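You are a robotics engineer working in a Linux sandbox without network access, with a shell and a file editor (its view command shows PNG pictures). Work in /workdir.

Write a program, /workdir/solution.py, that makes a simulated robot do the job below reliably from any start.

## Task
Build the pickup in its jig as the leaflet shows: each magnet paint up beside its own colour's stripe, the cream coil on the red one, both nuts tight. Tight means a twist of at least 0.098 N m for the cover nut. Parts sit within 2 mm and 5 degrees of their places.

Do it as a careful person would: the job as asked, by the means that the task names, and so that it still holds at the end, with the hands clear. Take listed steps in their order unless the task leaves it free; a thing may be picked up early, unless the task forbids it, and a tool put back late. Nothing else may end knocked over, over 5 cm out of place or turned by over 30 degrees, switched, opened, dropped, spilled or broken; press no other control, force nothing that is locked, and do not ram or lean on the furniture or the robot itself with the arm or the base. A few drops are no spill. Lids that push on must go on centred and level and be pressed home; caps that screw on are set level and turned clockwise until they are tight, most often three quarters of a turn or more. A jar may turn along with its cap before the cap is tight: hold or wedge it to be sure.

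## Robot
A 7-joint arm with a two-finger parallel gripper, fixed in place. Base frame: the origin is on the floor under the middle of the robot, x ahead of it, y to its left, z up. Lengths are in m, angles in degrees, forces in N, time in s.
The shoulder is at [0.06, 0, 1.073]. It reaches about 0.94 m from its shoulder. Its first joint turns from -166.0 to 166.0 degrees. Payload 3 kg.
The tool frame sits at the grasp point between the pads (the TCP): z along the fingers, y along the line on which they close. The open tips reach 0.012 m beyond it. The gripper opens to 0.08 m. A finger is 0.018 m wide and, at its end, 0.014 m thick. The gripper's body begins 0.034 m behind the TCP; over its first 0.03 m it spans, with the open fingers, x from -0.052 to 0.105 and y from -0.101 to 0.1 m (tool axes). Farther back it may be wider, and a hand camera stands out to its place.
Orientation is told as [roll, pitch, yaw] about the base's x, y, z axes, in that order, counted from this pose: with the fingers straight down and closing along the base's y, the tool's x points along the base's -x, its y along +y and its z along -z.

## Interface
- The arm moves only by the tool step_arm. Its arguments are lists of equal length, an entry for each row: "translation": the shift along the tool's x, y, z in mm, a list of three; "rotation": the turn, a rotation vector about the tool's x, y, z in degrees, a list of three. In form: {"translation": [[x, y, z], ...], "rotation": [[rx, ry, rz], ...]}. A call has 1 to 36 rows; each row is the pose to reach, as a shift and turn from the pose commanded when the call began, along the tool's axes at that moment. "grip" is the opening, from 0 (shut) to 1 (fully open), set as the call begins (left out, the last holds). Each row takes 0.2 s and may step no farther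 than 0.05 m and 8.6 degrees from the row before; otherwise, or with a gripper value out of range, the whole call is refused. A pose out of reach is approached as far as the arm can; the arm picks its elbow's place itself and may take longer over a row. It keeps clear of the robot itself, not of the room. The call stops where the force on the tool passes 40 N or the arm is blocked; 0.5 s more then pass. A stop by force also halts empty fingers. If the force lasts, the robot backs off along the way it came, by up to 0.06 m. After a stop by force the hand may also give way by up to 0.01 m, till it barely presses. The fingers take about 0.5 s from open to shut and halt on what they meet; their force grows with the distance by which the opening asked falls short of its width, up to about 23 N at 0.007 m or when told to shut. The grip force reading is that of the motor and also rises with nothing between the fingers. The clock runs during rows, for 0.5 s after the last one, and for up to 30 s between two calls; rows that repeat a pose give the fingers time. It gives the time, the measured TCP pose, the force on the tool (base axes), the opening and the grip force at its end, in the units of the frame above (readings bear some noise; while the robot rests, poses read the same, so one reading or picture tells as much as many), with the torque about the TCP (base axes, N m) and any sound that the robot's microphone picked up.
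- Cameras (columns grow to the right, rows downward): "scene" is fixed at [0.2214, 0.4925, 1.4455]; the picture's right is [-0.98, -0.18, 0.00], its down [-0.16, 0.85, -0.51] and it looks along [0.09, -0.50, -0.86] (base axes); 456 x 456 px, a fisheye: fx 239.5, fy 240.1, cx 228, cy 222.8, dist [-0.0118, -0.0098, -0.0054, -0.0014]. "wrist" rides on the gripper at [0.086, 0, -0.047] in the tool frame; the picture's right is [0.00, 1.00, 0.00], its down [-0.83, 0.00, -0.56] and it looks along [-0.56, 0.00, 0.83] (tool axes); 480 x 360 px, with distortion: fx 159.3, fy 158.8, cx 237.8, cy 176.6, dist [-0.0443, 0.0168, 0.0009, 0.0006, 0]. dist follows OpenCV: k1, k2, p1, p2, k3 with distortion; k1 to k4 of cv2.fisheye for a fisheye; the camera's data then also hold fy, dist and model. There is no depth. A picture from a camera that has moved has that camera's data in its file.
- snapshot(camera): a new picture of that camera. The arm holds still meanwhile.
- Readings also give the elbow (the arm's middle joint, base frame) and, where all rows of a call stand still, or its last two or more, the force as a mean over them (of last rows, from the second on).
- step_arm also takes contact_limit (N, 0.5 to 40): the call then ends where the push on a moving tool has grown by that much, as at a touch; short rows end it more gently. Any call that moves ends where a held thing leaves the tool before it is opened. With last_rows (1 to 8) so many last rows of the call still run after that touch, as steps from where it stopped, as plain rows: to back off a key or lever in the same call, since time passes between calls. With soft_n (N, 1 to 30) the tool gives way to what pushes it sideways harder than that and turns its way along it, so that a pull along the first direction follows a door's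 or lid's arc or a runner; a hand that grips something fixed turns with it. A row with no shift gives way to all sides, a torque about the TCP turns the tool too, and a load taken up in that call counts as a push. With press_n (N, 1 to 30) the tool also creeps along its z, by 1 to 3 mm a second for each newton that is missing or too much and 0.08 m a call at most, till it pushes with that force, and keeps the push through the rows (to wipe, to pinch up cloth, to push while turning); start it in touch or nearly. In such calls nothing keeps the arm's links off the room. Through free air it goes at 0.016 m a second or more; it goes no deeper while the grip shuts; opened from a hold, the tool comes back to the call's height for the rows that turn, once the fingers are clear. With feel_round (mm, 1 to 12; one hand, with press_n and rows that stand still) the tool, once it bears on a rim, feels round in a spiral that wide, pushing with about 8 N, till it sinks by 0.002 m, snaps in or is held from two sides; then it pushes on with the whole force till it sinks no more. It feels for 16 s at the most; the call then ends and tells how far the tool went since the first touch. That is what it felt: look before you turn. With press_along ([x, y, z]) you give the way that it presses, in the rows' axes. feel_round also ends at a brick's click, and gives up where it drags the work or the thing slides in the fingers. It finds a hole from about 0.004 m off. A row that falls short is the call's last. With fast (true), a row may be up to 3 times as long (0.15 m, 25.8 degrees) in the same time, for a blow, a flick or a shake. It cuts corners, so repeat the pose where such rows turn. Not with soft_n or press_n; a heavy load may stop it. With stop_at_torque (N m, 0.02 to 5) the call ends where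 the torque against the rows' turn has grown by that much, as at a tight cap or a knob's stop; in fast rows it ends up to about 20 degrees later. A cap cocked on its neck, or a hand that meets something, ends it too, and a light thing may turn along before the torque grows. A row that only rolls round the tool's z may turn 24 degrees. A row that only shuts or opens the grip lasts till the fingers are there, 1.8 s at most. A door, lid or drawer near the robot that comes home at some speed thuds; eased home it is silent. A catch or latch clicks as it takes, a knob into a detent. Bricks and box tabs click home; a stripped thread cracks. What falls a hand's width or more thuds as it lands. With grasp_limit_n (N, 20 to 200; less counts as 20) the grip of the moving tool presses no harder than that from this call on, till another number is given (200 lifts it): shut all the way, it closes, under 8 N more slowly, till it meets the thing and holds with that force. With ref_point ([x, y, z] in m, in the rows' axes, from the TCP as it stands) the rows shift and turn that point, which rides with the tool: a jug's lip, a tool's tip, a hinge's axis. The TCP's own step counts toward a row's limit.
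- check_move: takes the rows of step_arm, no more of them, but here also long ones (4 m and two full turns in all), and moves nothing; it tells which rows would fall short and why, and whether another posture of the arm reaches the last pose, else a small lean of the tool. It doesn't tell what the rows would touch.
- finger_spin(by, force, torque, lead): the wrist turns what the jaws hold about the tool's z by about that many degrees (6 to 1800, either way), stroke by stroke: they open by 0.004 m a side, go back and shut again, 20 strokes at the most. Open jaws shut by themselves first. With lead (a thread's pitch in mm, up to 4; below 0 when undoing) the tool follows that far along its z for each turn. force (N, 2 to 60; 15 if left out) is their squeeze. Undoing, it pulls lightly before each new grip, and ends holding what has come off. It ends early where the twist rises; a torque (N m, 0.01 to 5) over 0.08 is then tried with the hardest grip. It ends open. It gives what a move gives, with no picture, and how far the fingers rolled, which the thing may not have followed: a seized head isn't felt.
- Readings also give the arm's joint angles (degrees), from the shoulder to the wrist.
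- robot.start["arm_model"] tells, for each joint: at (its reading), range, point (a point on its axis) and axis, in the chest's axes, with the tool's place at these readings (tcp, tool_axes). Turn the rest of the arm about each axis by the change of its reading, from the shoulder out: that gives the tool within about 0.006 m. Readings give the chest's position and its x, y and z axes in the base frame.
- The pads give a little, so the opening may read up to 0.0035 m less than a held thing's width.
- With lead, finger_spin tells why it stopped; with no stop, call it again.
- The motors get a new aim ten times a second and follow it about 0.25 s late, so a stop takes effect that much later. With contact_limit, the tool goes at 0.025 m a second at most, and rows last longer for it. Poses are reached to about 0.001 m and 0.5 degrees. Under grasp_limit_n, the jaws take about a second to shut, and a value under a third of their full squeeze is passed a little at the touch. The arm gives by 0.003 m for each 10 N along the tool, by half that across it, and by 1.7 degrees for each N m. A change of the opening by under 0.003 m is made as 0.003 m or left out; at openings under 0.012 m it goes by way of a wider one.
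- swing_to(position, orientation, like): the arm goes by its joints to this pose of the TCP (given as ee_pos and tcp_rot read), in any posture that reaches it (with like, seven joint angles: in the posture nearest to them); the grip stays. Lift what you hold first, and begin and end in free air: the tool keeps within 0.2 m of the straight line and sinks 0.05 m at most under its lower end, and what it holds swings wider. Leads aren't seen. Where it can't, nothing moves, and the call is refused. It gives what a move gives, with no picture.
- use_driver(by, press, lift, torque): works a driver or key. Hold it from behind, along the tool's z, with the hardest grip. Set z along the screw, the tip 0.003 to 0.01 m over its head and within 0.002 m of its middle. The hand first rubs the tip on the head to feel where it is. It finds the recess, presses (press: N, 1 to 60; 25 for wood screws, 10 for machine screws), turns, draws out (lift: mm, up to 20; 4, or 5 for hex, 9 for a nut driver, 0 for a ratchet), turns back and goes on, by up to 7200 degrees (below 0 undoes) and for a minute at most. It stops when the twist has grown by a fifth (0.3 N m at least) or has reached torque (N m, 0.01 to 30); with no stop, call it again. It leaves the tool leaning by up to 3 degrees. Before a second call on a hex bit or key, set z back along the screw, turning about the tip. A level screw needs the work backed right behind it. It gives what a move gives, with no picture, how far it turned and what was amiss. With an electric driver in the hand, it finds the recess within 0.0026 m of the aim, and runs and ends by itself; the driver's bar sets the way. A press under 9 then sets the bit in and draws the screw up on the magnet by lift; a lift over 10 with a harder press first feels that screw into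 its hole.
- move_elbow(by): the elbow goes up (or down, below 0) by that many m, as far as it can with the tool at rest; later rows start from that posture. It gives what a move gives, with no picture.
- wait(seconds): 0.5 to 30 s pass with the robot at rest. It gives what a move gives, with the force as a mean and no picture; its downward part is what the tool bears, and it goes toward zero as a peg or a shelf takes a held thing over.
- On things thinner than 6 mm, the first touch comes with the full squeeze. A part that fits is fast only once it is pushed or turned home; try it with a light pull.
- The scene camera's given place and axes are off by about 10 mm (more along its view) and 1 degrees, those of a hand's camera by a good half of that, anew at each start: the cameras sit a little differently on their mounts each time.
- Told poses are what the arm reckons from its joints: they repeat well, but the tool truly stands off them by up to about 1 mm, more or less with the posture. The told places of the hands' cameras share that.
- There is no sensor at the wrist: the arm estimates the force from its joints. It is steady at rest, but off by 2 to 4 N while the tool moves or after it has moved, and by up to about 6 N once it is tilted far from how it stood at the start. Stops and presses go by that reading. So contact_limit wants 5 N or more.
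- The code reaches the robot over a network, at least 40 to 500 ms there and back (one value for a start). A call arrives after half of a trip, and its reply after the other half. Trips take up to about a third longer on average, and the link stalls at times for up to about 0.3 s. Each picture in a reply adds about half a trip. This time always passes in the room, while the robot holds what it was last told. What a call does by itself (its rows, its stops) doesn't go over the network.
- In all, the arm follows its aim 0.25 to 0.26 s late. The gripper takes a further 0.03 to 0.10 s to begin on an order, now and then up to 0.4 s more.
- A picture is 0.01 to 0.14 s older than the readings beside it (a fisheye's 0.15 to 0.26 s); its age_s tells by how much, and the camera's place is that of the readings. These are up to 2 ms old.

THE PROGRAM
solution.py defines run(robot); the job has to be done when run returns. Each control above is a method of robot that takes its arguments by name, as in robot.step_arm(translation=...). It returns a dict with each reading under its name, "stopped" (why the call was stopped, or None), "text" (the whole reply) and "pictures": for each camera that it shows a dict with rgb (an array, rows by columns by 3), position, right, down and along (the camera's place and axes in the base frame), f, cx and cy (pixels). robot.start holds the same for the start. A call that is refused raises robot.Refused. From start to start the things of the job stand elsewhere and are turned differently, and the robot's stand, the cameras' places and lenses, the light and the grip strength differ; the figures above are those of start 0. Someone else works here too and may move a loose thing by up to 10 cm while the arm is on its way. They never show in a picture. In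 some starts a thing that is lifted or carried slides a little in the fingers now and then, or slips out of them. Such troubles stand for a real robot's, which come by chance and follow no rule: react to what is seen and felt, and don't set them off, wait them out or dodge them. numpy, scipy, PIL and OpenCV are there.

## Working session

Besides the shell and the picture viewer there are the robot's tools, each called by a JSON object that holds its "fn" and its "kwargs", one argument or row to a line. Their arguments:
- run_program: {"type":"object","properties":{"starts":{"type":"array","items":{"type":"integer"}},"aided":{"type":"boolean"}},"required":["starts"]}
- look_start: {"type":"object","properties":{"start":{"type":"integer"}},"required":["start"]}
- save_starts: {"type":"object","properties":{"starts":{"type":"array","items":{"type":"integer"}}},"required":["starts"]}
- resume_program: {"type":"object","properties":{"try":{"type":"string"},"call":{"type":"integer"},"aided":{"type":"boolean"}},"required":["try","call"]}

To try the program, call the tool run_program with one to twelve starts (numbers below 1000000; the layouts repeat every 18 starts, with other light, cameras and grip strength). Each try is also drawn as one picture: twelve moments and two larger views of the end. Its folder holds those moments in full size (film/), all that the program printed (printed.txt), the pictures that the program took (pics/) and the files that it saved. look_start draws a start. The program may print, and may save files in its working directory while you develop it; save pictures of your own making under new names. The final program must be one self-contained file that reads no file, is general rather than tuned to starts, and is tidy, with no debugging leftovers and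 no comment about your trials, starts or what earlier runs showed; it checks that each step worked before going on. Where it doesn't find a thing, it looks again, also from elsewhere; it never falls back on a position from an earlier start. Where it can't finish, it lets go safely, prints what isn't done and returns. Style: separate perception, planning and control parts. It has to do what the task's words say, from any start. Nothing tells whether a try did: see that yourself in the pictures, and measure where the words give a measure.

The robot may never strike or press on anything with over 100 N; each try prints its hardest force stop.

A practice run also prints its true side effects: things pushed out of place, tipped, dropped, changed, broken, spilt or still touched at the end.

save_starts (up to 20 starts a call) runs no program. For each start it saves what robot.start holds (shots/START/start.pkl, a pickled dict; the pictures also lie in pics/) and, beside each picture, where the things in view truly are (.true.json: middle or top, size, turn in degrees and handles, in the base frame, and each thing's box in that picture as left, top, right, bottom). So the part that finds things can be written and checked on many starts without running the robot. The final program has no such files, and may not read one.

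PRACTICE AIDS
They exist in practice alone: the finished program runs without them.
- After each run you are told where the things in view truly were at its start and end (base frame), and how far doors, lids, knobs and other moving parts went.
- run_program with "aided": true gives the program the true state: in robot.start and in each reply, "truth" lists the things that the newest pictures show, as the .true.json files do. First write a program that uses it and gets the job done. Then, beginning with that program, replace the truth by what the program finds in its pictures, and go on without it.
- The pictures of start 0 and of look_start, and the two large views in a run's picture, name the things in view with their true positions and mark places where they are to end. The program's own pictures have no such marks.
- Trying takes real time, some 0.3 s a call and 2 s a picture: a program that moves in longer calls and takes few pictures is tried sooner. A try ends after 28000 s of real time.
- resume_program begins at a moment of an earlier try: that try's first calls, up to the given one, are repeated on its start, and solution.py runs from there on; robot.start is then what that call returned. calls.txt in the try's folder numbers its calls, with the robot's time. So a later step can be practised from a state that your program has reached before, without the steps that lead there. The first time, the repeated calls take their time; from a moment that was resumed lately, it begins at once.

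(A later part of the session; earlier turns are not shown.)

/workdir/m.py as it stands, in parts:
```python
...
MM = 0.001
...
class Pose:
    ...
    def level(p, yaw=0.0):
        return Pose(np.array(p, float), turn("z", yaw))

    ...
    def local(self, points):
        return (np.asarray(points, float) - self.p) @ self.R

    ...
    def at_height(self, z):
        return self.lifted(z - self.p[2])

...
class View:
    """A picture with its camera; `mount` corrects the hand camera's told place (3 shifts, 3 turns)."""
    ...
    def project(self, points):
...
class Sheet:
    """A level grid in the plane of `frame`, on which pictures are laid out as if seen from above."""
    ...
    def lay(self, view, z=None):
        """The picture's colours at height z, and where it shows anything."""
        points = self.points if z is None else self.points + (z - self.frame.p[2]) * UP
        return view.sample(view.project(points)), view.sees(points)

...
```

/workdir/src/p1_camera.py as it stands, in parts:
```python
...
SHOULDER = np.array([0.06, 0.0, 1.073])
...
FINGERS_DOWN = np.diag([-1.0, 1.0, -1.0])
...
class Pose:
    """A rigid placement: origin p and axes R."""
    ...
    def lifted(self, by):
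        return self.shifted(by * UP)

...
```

{"fn": "run_program", "kwargs": {
  "starts": [12,30],
  "aided": true
}}

```text
start 12: the program ran to its end; ended at 14 s after 10 calls; force stops 0; side effects: none; picture: runs/014_start12/film.png
truly, at the start (base frame, m): baseplate middle [0.249, 0.449, 0.758], turned -17.0 degrees; red magnet middle [0.185, 0.738, 0.757], turned -42.0 degrees; cream coil middle [0.365, 0.269, 0.747], turned -52.0 degrees; blue magnet middle [0.22, 0.779, 0.757], turned -42.0 degrees; black coil middle [0.411, 0.425, 0.747], turned -34.0 degrees; pole piece middle [0.066, 0.579, 0.75], turned -60.0 degrees; pole piece middle [-0.019, 0.727, 0.75], turned 35.0 degrees; pole piece middle [0.29, 0.317, 0.75], turned -155.0 degrees; pole piece middle [0.266, 0.824, 0.75], turned 78.0 degrees; pole piece middle [0.133, 0.482, 0.75], turned -72.0 degrees; pole piece middle [0.119, 0.805, 0.75], turned -171.0 degrees; pole piece middle [0.017, 0.605, 0.75], turned 160.0 degrees; pickup cover middle [0.577, 0.455, 0.748], turned 110.0 degrees
truly, at the end (base frame, m): baseplate middle [0.249, 0.449, 0.758], turned -17.0 degrees; red magnet middle [0.185, 0.738, 0.757], turned -42.0 degrees; cream coil middle [0.365, 0.269, 0.747], turned -52.0 degrees; blue magnet middle [0.22, 0.779, 0.757], turned -42.0 degrees; black coil middle [0.411, 0.425, 0.747], turned -34.0 degrees; pole piece middle [0.172, 0.531, 0.75], turned -134.0 degrees; pole piece middle [0.291, 0.634, 0.762], turned 132.0 degrees; pole piece middle [0.066, 0.579, 0.75], turned -60.0 degrees; pole piece middle [-0.019, 0.727, 0.75], turned 35.0 degrees; pole piece middle [0.29, 0.317, 0.75], turned -155.0 degrees; pole piece middle [0.357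, 0.658, 0.75], turned 65.0 degrees; pole piece middle [0.133, 0.482, 0.75], turned -72.0 degrees; pole piece middle [0.119, 0.805, 0.75], turned -171.0 degrees; pole piece middle [0.017, 0.605, 0.75], turned 160.0 degrees; pickup cover middle [0.577, 0.455, 0.748], turned 110.0 degrees; pole holder middle [0.112, 0.663, 0.748], turned -45.0 degrees
+x ee_pos: [-0.1086, 0.3638, 1.0415] | tcp_rot: [0.1, 0.1, 0.0] | joint angles: [47.8, -49.7, 60.0, 144.5, 44.0, 72.2, 79.6] | elbow: [-0.137, -0.1109, 1.3089] | joints allow a turn about the tool's z of: [50.0, 0.0]
back ee_pos: [-0.1288, 0.3647, 1.0411] | tcp_rot: [0.0, -0.1, 0.0] | joint angles: [47.9, -49.5, 61.9, 142.8, 44.5, 72.4, 82.0] | elbow: [-0.138, -0.1111, 1.3079] | joints allow a turn about the tool's z of: [50.0, -30.0]
+y ee_pos: [-0.1286, 0.4147, 1.0414] | tcp_rot: [-0.2, -0.1, 0.1] | joint angles: [27.5, -63.5, 70.5, 133.2, 57.8, 85.1, 71.1] | elbow: [-0.2158, -0.0561, 1.238] | joints allow a turn about the tool's z of: [50.0, -10.0]
+y ee_pos: [-0.1287, 0.4647, 1.0413] | tcp_rot: [-0.1, -0.1, 0.1] | joint angles: [15.1, -70.0, 73.7, 124.2, 64.3, 91.5, 67.5] | elbow: [-0.2401, 0.001, 1.2028] | joints allow a turn about the tool's z of: [50.0, 0.0]
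+y ee_pos: [-0.1295, 0.564, 1.0418] | tcp_rot: [-0.2, -0.1, 0.0] | joint angles: [-5.7, -79.2, 75.1, 104.5, 75.4, 101.5, 66.9] | elbow: [-0.2371, 0.11, 1.1531] | joints allow a turn about the tool's z of: [50.0, -10.0]
elbow ee_pos: [-0.1287, 0.5649, 1.0416] | tcp_rot: [0.0, 0.0, 0.0] | joint angles: [-5.8, -79.2, 75.2, 104.6, 75.5, 101.3, 66.8] | elbow: [-0.2371, 0.11, 1.1531] | out of reach, approached as far as the arm can: row 1
down ee_pos: [-0.1289, 0.5645, 0.9409] | tcp_rot: [0.0, 0.0, 0.1] | joint angles: [-3.4, -81.5, 85.5, 110.1, 80.5, 91.3, 66.0] | elbow: [-0.2459, 0.101, 1.1261] | joints allow a turn about the tool's z of: [50.0, -80.0]
elbow ee_pos: [-0.1287, 0.5644, 0.9412] | tcp_rot: [0.0, 0.0, 0.0] | joint angles: [-3.2, -78.8, 87.0, 110.2, 78.4, 88.9, 66.4] | elbow: [-0.2441, 0.0991, 1.139] | out of reach, approached as far as the arm can: row 1
swing it found no way there; nothing moved

start 30: the program ran to its end; ended at 12 s after 10 calls; force stops 0; side effects: none; picture: runs/014_start30/film.png
truly, at the start (base frame, m): baseplate middle [0.249, 0.449, 0.758], turned -17.0 degrees; red magnet middle [0.185, 0.738, 0.757], turned -42.0 degrees; cream coil middle [0.365, 0.269, 0.747], turned -52.0 degrees; blue magnet middle [0.22, 0.779, 0.757], turned -42.0 degrees; black coil middle [0.411, 0.425, 0.747], turned -34.0 degrees; pole piece middle [0.291, 0.634, 0.762], turned 132.0 degrees; pole piece middle [0.29, 0.317, 0.75], turned -155.0 degrees; pole piece middle [0.357, 0.658, 0.75], turned 65.0 degrees; pickup cover middle [0.577, 0.455, 0.748], turned 110.0 degrees; cover nut middle [0.453, 0.594, 0.745], turned 11.0 degrees; cover nut middle [0.601, 0.557, 0.745], turned 82.0 degrees; cage nut middle [0.628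, 0.216, 0.905], turned -45.0 degrees; burnt valve middle [0.552, 0.315, 0.786], turned -45.0 degrees; valve holder middle [0.552, 0.315, 0.75], turned -41.0 degrees; rectifier valve middle [0.655, 0.189, 0.843], turned -45.0 degrees; valve cage middle [0.694, 0.15, 0.864], turned -45.0 degrees
truly, at the end (base frame, m): baseplate middle [0.249, 0.449, 0.758], turned -17.0 degrees; red magnet middle [0.185, 0.738, 0.757], turned -42.0 degrees; cream coil middle [0.365, 0.269, 0.747], turned -52.0 degrees; blue magnet middle [0.22, 0.779, 0.757], turned -42.0 degrees; black coil middle [0.411, 0.425, 0.747], turned -34.0 degrees; pole piece middle [0.172, 0.531, 0.75], turned -134.0 degrees; pole piece middle [0.291, 0.634, 0.762], turned 132.0 degrees; pole piece middle [0.066, 0.579, 0.75], turned -60.0 degrees; pole piece middle [-0.019, 0.727, 0.75], turned 35.0 degrees; pole piece middle [0.29, 0.317, 0.75], turned -155.0 degrees; pole piece middle [0.266, 0.824, 0.75], turned 78.0 degrees; pole piece middle [0.357, 0.658, 0.75], turned 65.0 degrees; pole piece middle [0.133, 0.482, 0.75], turned -72.0 degrees; pole piece middle [0.119, 0.805, 0.75], turned -171.0 degrees; pole piece middle [0.017, 0.605, 0.75], turned 160.0 degrees; pickup cover middle [0.577, 0.455, 0.748], turned 110.0 degrees
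+x ee_pos: [0.4552, 0.3312, 1.0148] | tcp_rot: [0.0, 0.1, 0.0] | joint angles: [40.4, -1.6, -0.4, 129.3, 0.0, 52.4, 39.9] | elbow: [0.1162, 0.0471, 1.391] | joints allow a turn about the tool's z of: [70.0, -240.0]
back ee_pos: [0.4354, 0.3314, 1.0142] | tcp_rot: [0.0, -0.1, 0.0] | joint angles: [41.0, -4.1, 0.5, 132.3, 0.0, 51.7, 41.5] | elbow: [0.105, 0.04, 1.3942] | joints allow a turn about the tool's z of: [70.0, -250.0]
+y ee_pos: [0.4353, 0.3817, 1.0138] | tcp_rot: [-0.2, 0.1, 0.0] | joint angles: [42.6, 1.7, 2.9, 125.4, -0.2, 53.1, 45.7] | elbow: [0.125, 0.0649, 1.3861] | joints allow a turn about the tool's z of: [70.0, -250.0]
+y ee_pos: [0.4353, 0.4315, 1.0148] | tcp_rot: [-0.1, 0.0, 0.0] | joint angles: [44.3, 7.5, 4.8, 117.7, -0.9, 55.0, 49.6] | elbow: [0.1429, 0.0909, 1.376] | joints allow a turn about the tool's z of: [70.0, -260.0]
+y ee_pos: [0.4347, 0.5319, 1.0146] | tcp_rot: [-0.2, 0.0, 0.0] | joint angles: [48.5, 20.8, 7.2, 99.0, -3.0, 60.6, 56.7] | elbow: [0.1769, 0.1478, 1.3388] | joints allow a turn about the tool's z of: [70.0, -290.0]
elbow ee_pos: [0.4348, 0.5314, 1.0145] | tcp_rot: [0.0, 0.0, 0.0] | joint angles: [48.4, 20.6, 7.2, 99.2, -2.9, 60.4, 56.6] | elbow: [0.1771, 0.148, 1.3399] | out of reach, approached as far as the arm can: row 1
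down ee_pos: [0.4353, 0.5312, 0.9148] | tcp_rot: [0.0, 0.0, 0.0] | joint angles: [48.6, 27.9, 6.8, 103.8, -4.3, 48.5, 57.4] | elbow: [0.198, 0.1721, 1.3139] | joints allow a turn about the tool's z of: [70.0, -290.0]
elbow ee_pos: [0.4352, 0.5309, 0.9146] | tcp_rot: [0.0, 0.0, 0.0] | joint angles: [48.6, 27.9, 6.9, 103.8, -4.3, 48.6, 57.4] | elbow: [0.198, 0.1721, 1.3139] | out of reach, approached as far as the arm can: row 1
swing ee_pos: [0.2693, 0.4994, 1.0001] | tcp_rot: [0.1, -0.1, 67.3] | joint angles: [62.2, 3.6, 5.1, 125.1, -0.3, 51.2, 0.2] | elbow: [0.101, 0.094, 1.383]
```

```bash
cd /workdir && cat > fk.py <<'EOF'
import pickle,numpy as np
from scipy.spatial.transform import Rotation as R
np.set_printoptions(suppress=True,precision=3,linewidth=200)
M=pickle.load(open('shots/17/start.pkl','rb'))['arm_model']
def fk(q):
    P=np.array(M['point']+[M['tcp']],float); A=np.array(M['axis'],float)
    for i in range(7):
        r=R.from_rotvec(A[i]/np.linalg.norm(A[i])*np.radians(q[i]-M['at'][i]))
        P[i+1:]=r.apply(P[i+1:]-P[i])+P[i]; A[i+1:]=r.apply(A[i+1:]) if i<6 else A[i+1:]
    return P+[0,0,1.073],A
if __name__=='__main__':
  for q in ([52.3, -44.3, 59.2, 143.5, 40.0, 68.7, 85.5],[47.8, -49.7, 60.0, 144.5, 44.0, 72.2, 79.6],[27.5, -63.5, 70.5, 133.2, 57.8, 85.1, 71.1],[-5.7, -79.2, 75.1, 104.5, 75.4, 101.5, 66.9],[19.8, -82.7, 63.5, 139.6, 64.9, 101.2, 45.0],[74.3, -18.6, 31.5, 147.1, 12.6, 49.5, 96.1],[71.3, -32.7, 18.1, 150.4, 11.1, 61.5, 81.5]):
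    P,A=fk(q)
    a=P[4]-0.384*A[4]
    t=(0.17-a[1])/A[4][1]
    print('elbow',P[3],'fore0',a,'wrist',P[4],'at y=.17',a+t*A[4],'tcp',P[7])
EOF
python3 fk.py; python3 - <<'EOF'
import cv2,glob
f=glob.glob('/workdir/runs/014_start30/pics/*scene.png')+glob.glob('/workdir/runs/014_start12/pics/*scene.png')
import numpy as np
ims=[cv2.imread(f'/workdir/shots/{s}/pics/000_scene.png') if True else 0 for s in (1,2,7,14)]
print([i is None for i in ims], f)
import os; print(os.listdir('/workdir/shots/1'))
EOF
```

```text
elbow [-0.113 -0.107  1.329] fore0 [-0.164 -0.08   1.388] wrist [-0.136  0.276  1.248] at y=.17 [-0.144  0.17   1.29 ] tcp [-0.129  0.364  1.041]
elbow [-0.137 -0.111  1.309] fore0 [-0.19  -0.083  1.365] wrist [-0.124  0.277  1.248] at y=.17 [-0.144  0.17   1.283] tcp [-0.109  0.364  1.041]
elbow [-0.216 -0.056  1.239] fore0 [-0.281 -0.03   1.282] wrist [-0.157  0.332  1.249] at y=.17 [-0.212  0.17   1.264] tcp [-0.128  0.415  1.042]
elbow [-0.237  0.11   1.153] fore0 [-0.312  0.137  1.173] wrist [-0.165  0.484  1.249] at y=.17 [-0.298  0.17   1.18 ] tcp [-0.13   0.564  1.042]
elbow [-0.256 -0.035  1.15 ] fore0 [-0.321  0.001  1.184] wrist [-0.11   0.314  1.257] at y=.17 [-0.207  0.17   1.224] tcp [-0.062  0.386  1.05 ]
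elbow [ 0.009 -0.021  1.395] fore0 [-0.014  0.029  1.456] wrist [-0.046  0.32   1.207] at y=.17 [-0.03   0.17   1.335] tcp [-0.055  0.407  1.001]
elbow [ 0.002 -0.091  1.381] fore0 [-0.008 -0.05   1.452] wrist [0.043 0.283 1.269] at y=.17 [0.026 0.17  1.331] tcp [0.056 0.37  1.062]
[False, False, False, False] ['/workdir/runs/014_start30/pics/000_scene.png', '/workdir/runs/014_start30/pics/012_scene.png', '/workdir/runs/014_start12/pics/000_scene.png', '/workdir/runs/014_start12/pics/012_scene.png']
['start.pkl', 'pics']
```

```bash
cd /workdir && python3 - <<'EOF'
import cv2,glob
import numpy as np
ims=[cv2.imread(f'/workdir/shots/{s}/pics/000_scene.png') for s in (1,2,7,14,0,4)]
cv2.imwrite('v/a.png',np.vstack([np.hstack(ims[:3]),np.hstack(ims[3:])]))
EOF
```

```text
(no output)
```

View /workdir/v/a.png

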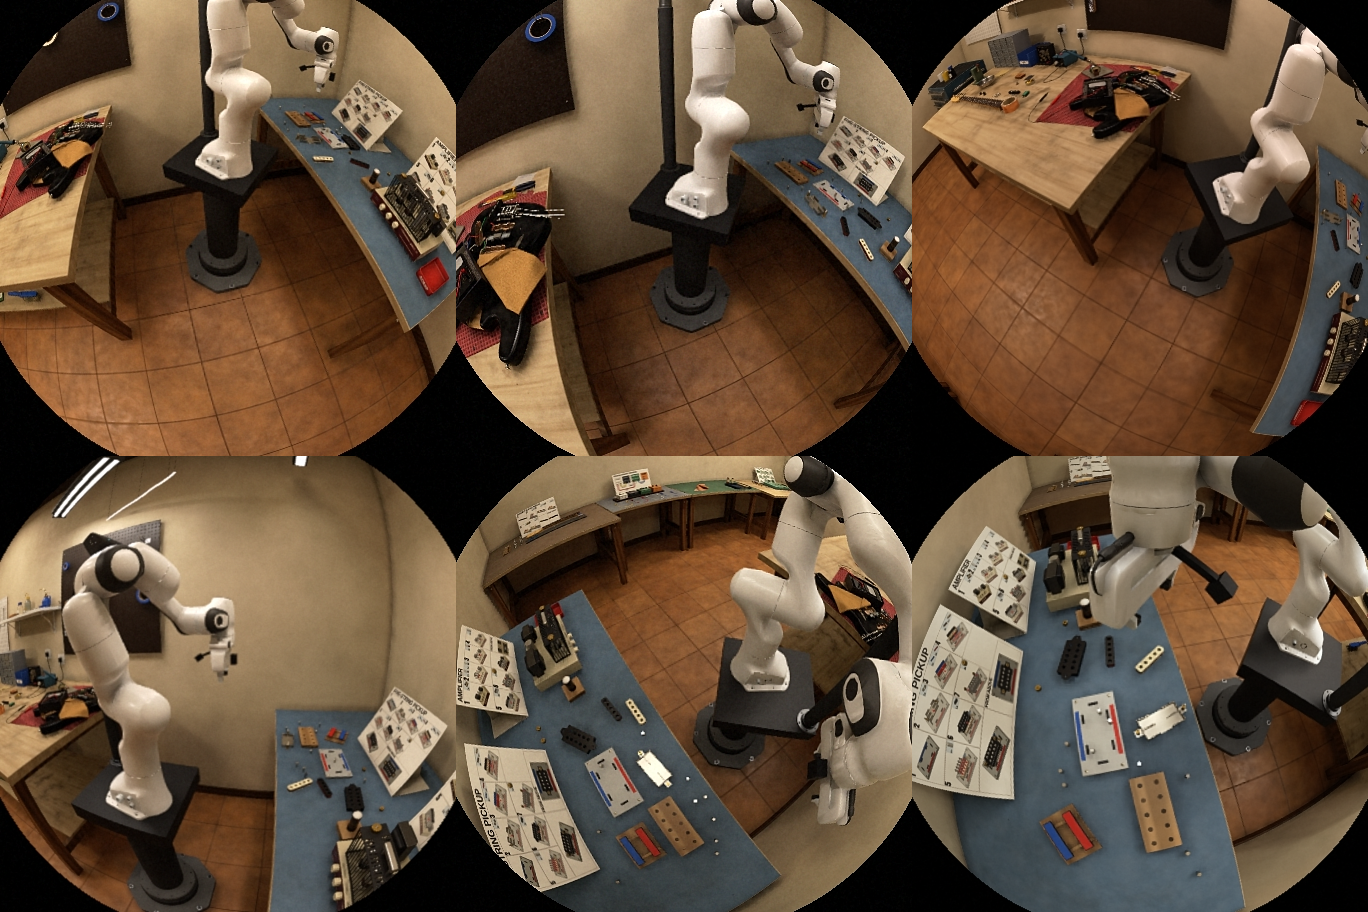

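```bash
cd /workdir && cat > t7.py <<'EOF'
import pickle
from m import *
np.set_printoptions(suppress=True,precision=3)
def V(s,c): return View(pickle.load(open(f'shots/{s}/start.pkl','rb'))['pictures'][c])
obs=[(V(12,'wrist'),(138,100)),(V(0,'wrist'),(85,53)),(V(2,'scene'),(670-456,170)),(V(1,'scene'),(208,133)),(V(0,'scene'),(805-456,718-456))]
r=least_squares(lambda p:np.concatenate([v.project(p)-px for v,px in obs]),[-0.1,0.1,0.74]); print(r.x,r.fun)
obs=[(V(2,'scene'),(665-456,2)),(V(1,'scene'),(203,2))]
for z in (1.3,1.4,1.5): print([v.project(np.r_[r.x[:2],z]) for v,_ in obs])
print(V(14,'scene').project(np.array([[*r.x[:2],z] for z in (1.4,1.5,1.6,1.7)])))
EOF
python3 t7.py
```

```text
[-0.163  0.161  0.732] [ 1.806  0.71  -1.483  1.01  -1.535  4.783  2.219 -1.044  4.604  1.432]
[array([208.051,  39.208]), array([205.336,   9.64 ])]
[array([207.686,  13.994]), array([204.889, -12.028])]
[array([207.547,  -9.442]), array([204.686, -31.721])]
[[ 96.783 132.403]
 [ 97.515 104.409]
 [ 99.473  78.117]
 [102.479  54.088]]
```

```bash
cd /workdir && cat > /tmp/x.py <<'EOF'

def brief(r): return ' | '.join(l for l in r['text'].split('\n') if not l.startswith(('chest','ft_','wrist_t','grip_','finger_','truth')))[:300]
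def pose_at(model, joints):
    pose = Pose(np.array(model["tcp"], float), np.array(model["tool_axes"], float).T)
    for at, point, axis, angle in reversed(list(zip(model["at"], model["point"], model["axis"], joints))):
        spin = Rotation.from_rotvec(np.array(axis) / np.linalg.norm(axis) * (angle - at), degrees=True).as_matrix()
        pose = Pose(np.array(point) - spin @ point, spin) @ pose
    return pose.lifted(SHOULDER[2])
def run(robot):
    np.set_printoptions(suppress=True, precision=4, linewidth=200)
    model = robot.start['arm_model']
    q = np.array(robot.start['joint angles'], float)
    def sw(q):
        p = pose_at(model, q)
        try:
            r = robot.swing_to(position=p.p.tolist(), orientation=Rotation.from_matrix(p.R @ FINGERS_DOWN).as_euler('xyz', degrees=True).tolist(), like=list(map(float, q))); print(q, brief(r))
        except robot.Refused as e: print(q, p.p, e)
    opened = q.copy(); opened[3] = 50
    upright = np.array([q[0], -10, 0, 50, 0, 90, 0.]); upright[0] = 45
    front = np.array([45, 0, 0, 120, 0, 60, 0.])
    for a, b in ((q, opened), (opened, upright), (upright, front)):
        for k in (1, 2, 3): sw(a + (b - a) * k / 3)
EOF
cat src/p1_camera.py src/p2_view.py src/p3_edges.py src/p4_jig.py src/p7_arm.py /tmp/x.py > solution.py
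```

```text
(no output)
```

{"fn": "run_program", "kwargs": {
  "starts": [12],
  "aided": true
}}

```text
start 12: the program ran to its end; ended at 19 s after 9 calls; force stops 0; side effects: none; picture: runs/015_start12/film.png
truly, at the start (base frame, m): baseplate middle [0.249, 0.449, 0.758], turned -17.0 degrees; red magnet middle [0.185, 0.738, 0.757], turned -42.0 degrees; cream coil middle [0.365, 0.269, 0.747], turned -52.0 degrees; blue magnet middle [0.22, 0.779, 0.757], turned -42.0 degrees; black coil middle [0.411, 0.425, 0.747], turned -34.0 degrees; pole piece middle [0.066, 0.579, 0.75], turned -60.0 degrees; pole piece middle [-0.019, 0.727, 0.75], turned 35.0 degrees; pole piece middle [0.29, 0.317, 0.75], turned -155.0 degrees; pole piece middle [0.266, 0.824, 0.75], turned 78.0 degrees; pole piece middle [0.133, 0.482, 0.75], turned -72.0 degrees; pole piece middle [0.119, 0.805, 0.75], turned -171.0 degrees; pole piece middle [0.017, 0.605, 0.75], turned 160.0 degrees; pickup cover middle [0.577, 0.455, 0.748], turned 110.0 degrees
truly, at the end (base frame, m): baseplate middle [0.249, 0.449, 0.758], turned -17.0 degrees; red magnet middle [0.185, 0.738, 0.757], turned -42.0 degrees; cream coil middle [0.365, 0.269, 0.747], turned -52.0 degrees; blue magnet middle [0.22, 0.779, 0.757], turned -42.0 degrees; black coil middle [0.411, 0.425, 0.747], turned -34.0 degrees; pole piece middle [0.172, 0.531, 0.75], turned -134.0 degrees; pole piece middle [0.291, 0.634, 0.762], turned 132.0 degrees; pole piece middle [0.066, 0.579, 0.75], turned -60.0 degrees; pole piece middle [0.29, 0.317, 0.75], turned -155.0 degrees; pole piece middle [0.266, 0.824, 0.75], turned 78.0 degrees; pole piece middle [0.357, 0.658, 0.75], turned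 65.0 degrees; pole piece middle [0.133, 0.482, 0.75], turned -72.0 degrees; pole piece middle [0.119, 0.805, 0.75], turned -171.0 degrees; pickup cover middle [0.577, 0.455, 0.748], turned 110.0 degrees; cover nut middle [0.453, 0.594, 0.745], turned 11.0 degrees; cover nut middle [0.601, 0.557, 0.745], turned 82.0 degrees
[ 52.3    -44.3     59.2    112.3333  40.      68.7     85.5   ] time_s: 1.9 | ee_pos: [-0.3105, 0.4047, 1.2665] | tcp_rot: [24.8, 0.9, 19.3] | joint angles: [52.6, -43.8, 59.2, 112.2, 39.2, 68.5, 86.0] | elbow: [-0.111, -0.107, 1.3298]
[ 52.3    -44.3     59.2     81.1667  40.      68.7     85.5   ] time_s: 4.0 | ee_pos: [-0.4581, 0.2921, 1.491] | tcp_rot: [48.4, -5.7, 37.2] | joint angles: [51.9, -44.1, 59.4, 80.6, 39.8, 69.3, 85.7] | elbow: [-0.1129, -0.1061, 1.329]
[ 52.3 -44.3  59.2  50.   40.   68.7  85.5] time_s: 6.1 | ee_pos: [-0.5288, 0.059, 1.6508] | tcp_rot: [70.0, -19.1, 51.5] | joint angles: [52.4, -43.6, 60.1, 49.5, 38.5, 68.9, 86.0] | elbow: [-0.1121, -0.106, 1.3299]
[ 49.8667 -32.8667  39.4667  50.      26.6667  75.8     57.    ] time_s: 8.7 | ee_pos: [-0.2587, 0.2415, 1.7636] | tcp_rot: [69.9, -39.6, 29.9] | joint angles: [49.8, -32.9, 39.6, 49.7, 26.6, 76.1, 57.2] | elbow: [-0.0559, -0.056, 1.3731]
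[ 47.4333 -21.4333  19.7333  50.      13.3333  82.9     28.5   ] time_s: 10.4 | ee_pos: [0.0647, 0.3333, 1.7651] | tcp_rot: [47.5, -53.8, 24.1] | joint angles: [45.6, -21.7, 20.0, 50.0, 15.1, 83.2, 28.0] | elbow: [0.008, -0.0119, 1.3949]
[ 45. -10.  -0.  50.   0.  90.   0.] time_s: 12.3 | ee_pos: [0.3601, 0.2995, 1.6804] | tcp_rot: [0.1, -50.0, 45.2] | joint angles: [42.3, -10.2, 1.7, 50.2, 1.2, 90.0, -0.6] | elbow: [0.0771, 0.019, 1.399]
[45.     -6.6667  0.     73.3333  0.     80.      0.    ] time_s: 14.8 | ee_pos: [0.4507, 0.3905, 1.5005] | tcp_rot: [0.2, -33.5, 45.0] | joint angles: [41.1, -6.7, 3.3, 73.3, 0.9, 79.9, -0.4] | elbow: [0.0911, 0.0332, 1.396]
[45.     -3.3333  0.     96.6667  0.     70.      0.    ] time_s: 16.7 | ee_pos: [0.4812, 0.4214, 1.2804] | tcp_rot: [0.0, -16.6, 45.0] | joint angles: [40.0, -3.3, 4.8, 96.6, 0.4, 70.0, -0.3] | elbow: [0.1039, 0.0459, 1.3931]
[ 45.   0.   0. 120.   0.  60.   0.] time_s: 18.4 | ee_pos: [0.4446, 0.3841, 1.0622] | tcp_rot: [-0.2, 0.0, 44.9] | joint angles: [38.9, -0.2, 6.1, 120.1, -0.2, 60.0, 0.2] | elbow: [0.1181, 0.0579, 1.3891]
```

```bash
cd /workdir && cp /tmp/x.py src/x_unhook.py && cat > data.py <<'EOF'
import pickle,glob,os
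import numpy as np
from m import *
np.set_printoptions(suppress=True,precision=4,linewidth=200)
def path(s):
    return sorted(p for p in glob.glob(f'runs/0*_start{s}/log.pkl') if int(p.split('/')[1][:3])>=9)[-1]
STARTS=[s for s in range(18) if s!=12]
def load(s):
    L=pickle.load(open(path(s),'rb'))
    mount=L[0]['mount']; jig=Pose.level(*L[0]['jig'])
    views={}
    truth=[]
    for p in L:
        views.setdefault(p['tag'],[]).append(View(p,mount,p['gap']))
        for t in p['truth'] or []:
            if not any(t['name']==u['name'] and t['centre']==u['centre'] for u in truth): truth.append(t)
    return jig,views,truth
EOF
cat > t8.py <<'EOF'
from data import *
import sys
out=[]
for s in map(int,sys.argv[1:]):
    jig,V,T=load(s)
    sh=Sheet((jig@Pose.level([-0.05,0,0])).at_height(0.754),0.47,0.30,1*MM)
    acc=0;W=0
    for v in V['survey']:
        c,seen=sh.lay(v)
        d=sh.points-v.camera.p
        w=seen*(0.2/np.linalg.norm(d,axis=-1))**10
        acc=acc+c*w[...,None];W=W+w
    im=np.clip(acc/(W[...,None]+1e-12),0,255).astype(np.uint8)[::-1,:,::-1].copy()
    cv2.putText(im,str(s),(10,30),0,1,(255,255,255),2)
    out.append(im)
    print(s,sum(t['name']=='pole piece' for t in T),sum(t['name']=='cover nut' for t in T))
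cv2.imwrite('v/a.png',np.vstack([np.hstack(out[i:i+2]) for i in range(0,len(out),2)]))
EOF
python3 t8.py 2 10 15 17
```

```text
2 10 2
10 10 2
15 10 2
17 10 2
```

View /workdir/v/a.png

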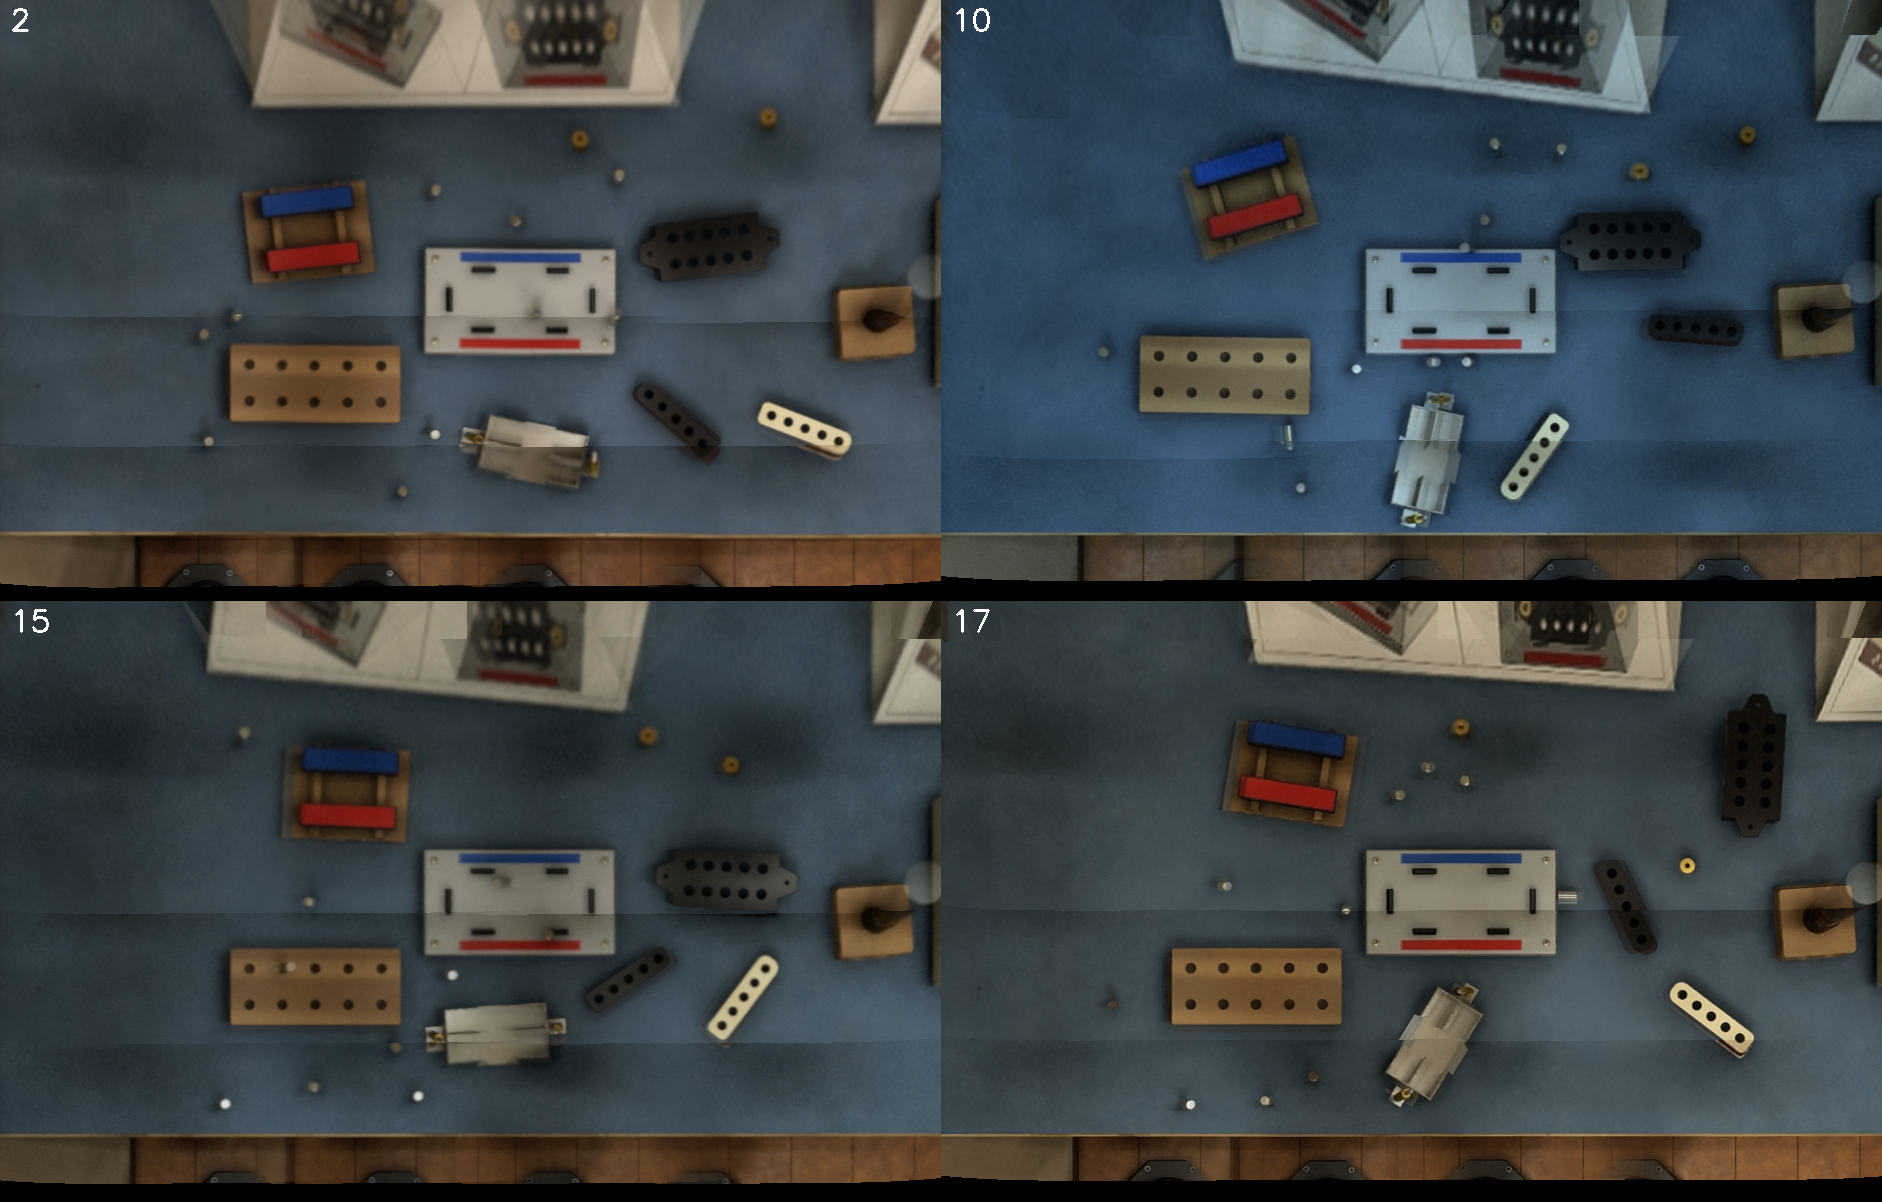

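```bash
cd /workdir && sed -i 's/    cv2.putText/    c=sh.index(SHOULDER); cv2.circle(im,(int(c[0]),int(im.shape[0]-1-c[1])),795,(0,255,255),1)\n    cv2.putText/' t8.py && python3 t8.py 3 4 5 14 9 16
```

```text
3 10 2
4 10 2
5 10 2
14 10 2
9 10 2
16 10 2
```

View /workdir/v/a.png

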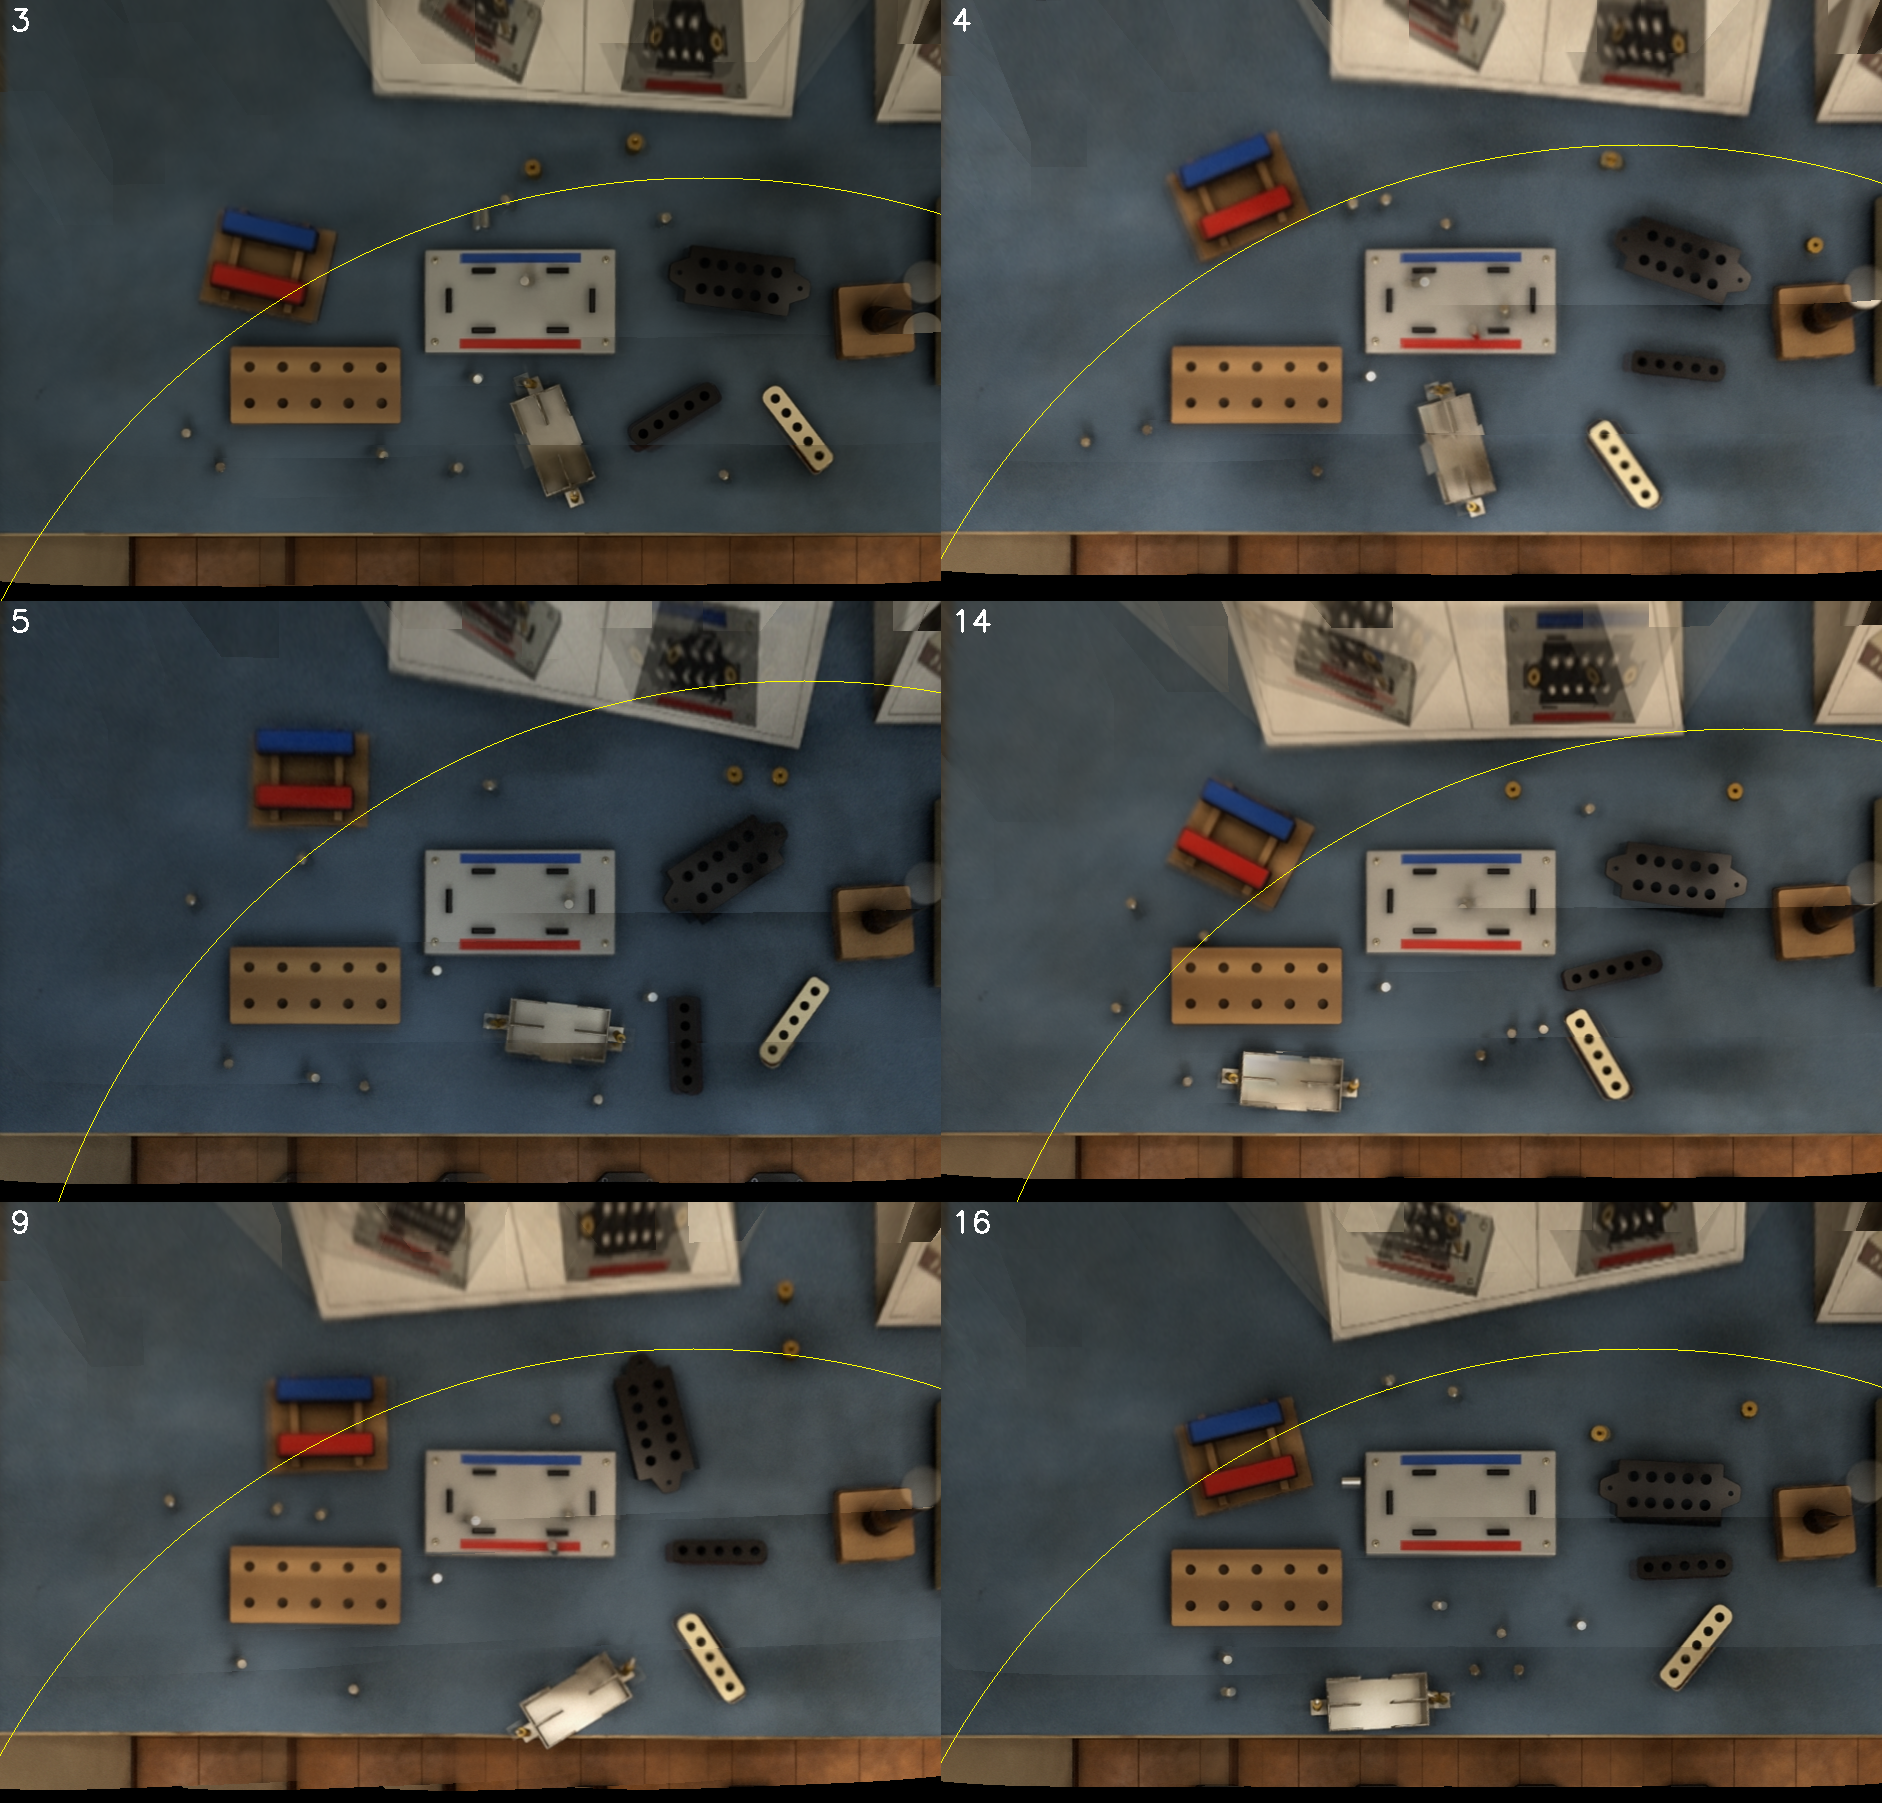

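```bash
cd /workdir && cat sheet.py; python3 - <<'EOF'
from data import *
for s in STARTS:
    jig,V,T=load(s)
    odd=[(t['name'],jig.local(t['centre']).round(3).tolist(),t['tilt']) for t in T if t['name'] in('pole piece','cover nut','baseplate','black coil','cream coil','pickup cover') and (t['tilt']>1 or t['foot_top_z'][0]>0.7415)]
    print(s,odd)
EOF
python3 sheet.py runs/004_start1/log.pkl '22,23,24,25' v/a.png 2 2
```

```text
import sys,pickle,cv2,numpy as np
def sheet(ims,out,cols=3,scale=1.0,labels=None):
    ims=[cv2.resize(i,None,fx=scale,fy=scale,interpolation=cv2.INTER_CUBIC) for i in ims]
    h=max(i.shape[0] for i in ims); w=max(i.shape[1] for i in ims); rows=-(-len(ims)//cols)
    W=np.zeros((rows*h,cols*w,3),np.uint8)
    for k,i in enumerate(ims):
        if i.ndim==2: i=np.dstack([i]*3)
        i=np.ascontiguousarray(i)
        if labels: cv2.putText(i,str(labels[k]),(4,16),0,0.5,(255,255,0),1,cv2.LINE_AA)
        W[k//cols*h:k//cols*h+i.shape[0],k%cols*w:k%cols*w+i.shape[1]]=i
    cv2.imwrite(out,W[...,::-1])
if __name__=='__main__':
    L=pickle.load(open(sys.argv[1],'rb')); idx=eval(sys.argv[2])
    sheet([L[i]['rgb'][::-1,::-1] for i in idx],sys.argv[3],int(sys.argv[4]),float(sys.argv[5]),[f"{i} {L[i]['tag']}" for i in idx])
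0 [('pole piece', [0.056, 0.001, 0.01], 0)]
1 [('pole piece', [-0.043, 0.005, 0.01], 0), ('pole piece', [-0.039, 0.084, -0.007], 90)]
2 [('pole piece', [0.014, -0.016, 0.01], 0), ('pole piece', [0.092, -0.023, 0.01], 0)]
3 [('pole piece', [-0.041, 0.085, -0.007], 90), ('pole piece', [0.008, 0.019, 0.01], 0)]
4 [('pole piece', [-0.044, 0.018, 0.011], 0), ('pole piece', [0.016, -0.033, 0.011], 0), ('pole piece', [0.045, -0.012, 0.011], 0)]
5 [('pole piece', [0.051, -0.001, 0.01], 0)]
6 [('pole piece', [0.046, -0.017, 0.01], 0), ('pole piece', [0.01, 0.014, 0.01], 0)]
7 [('pole piece', [-0.016, -0.014, 0.01], 0), ('pole piece', [-0.107, 0.028, -0.007], 90), ('pole piece', [0.024, 0.007, 0.01], 0)]
8 []
9 [('pole piece', [0.05, -0.013, 0.01], 0), ('pole piece', [0.036, -0.047, 0.01], 0), ('pole piece', [-0.05, -0.018, 0.01], 0)]
10 [('pole piece', [0.009, 0.052, 0.011], 0), ('pole piece', [-0.174, -0.136, -0.006], 90)]
11 [('pole piece', [0.008, 0.064, -0.006], 90)]
13 [('pole piece', [0.063, 0.05, 0.01], 0)]
14 [('pole piece', [0.006, -0.002, 0.011], 0)]
15 [('pole piece', [0.03, -0.038, 0.011], 0), ('pole piece', [-0.238, -0.068, 0.009], 0), ('pole piece', [-0.017, 0.02, 0.011], 0)]
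16 [('pole piece', [-0.111, 0.022, -0.007], 90)]
17 [('pole piece', [0.107, 0.004, -0.007], 90)]
```

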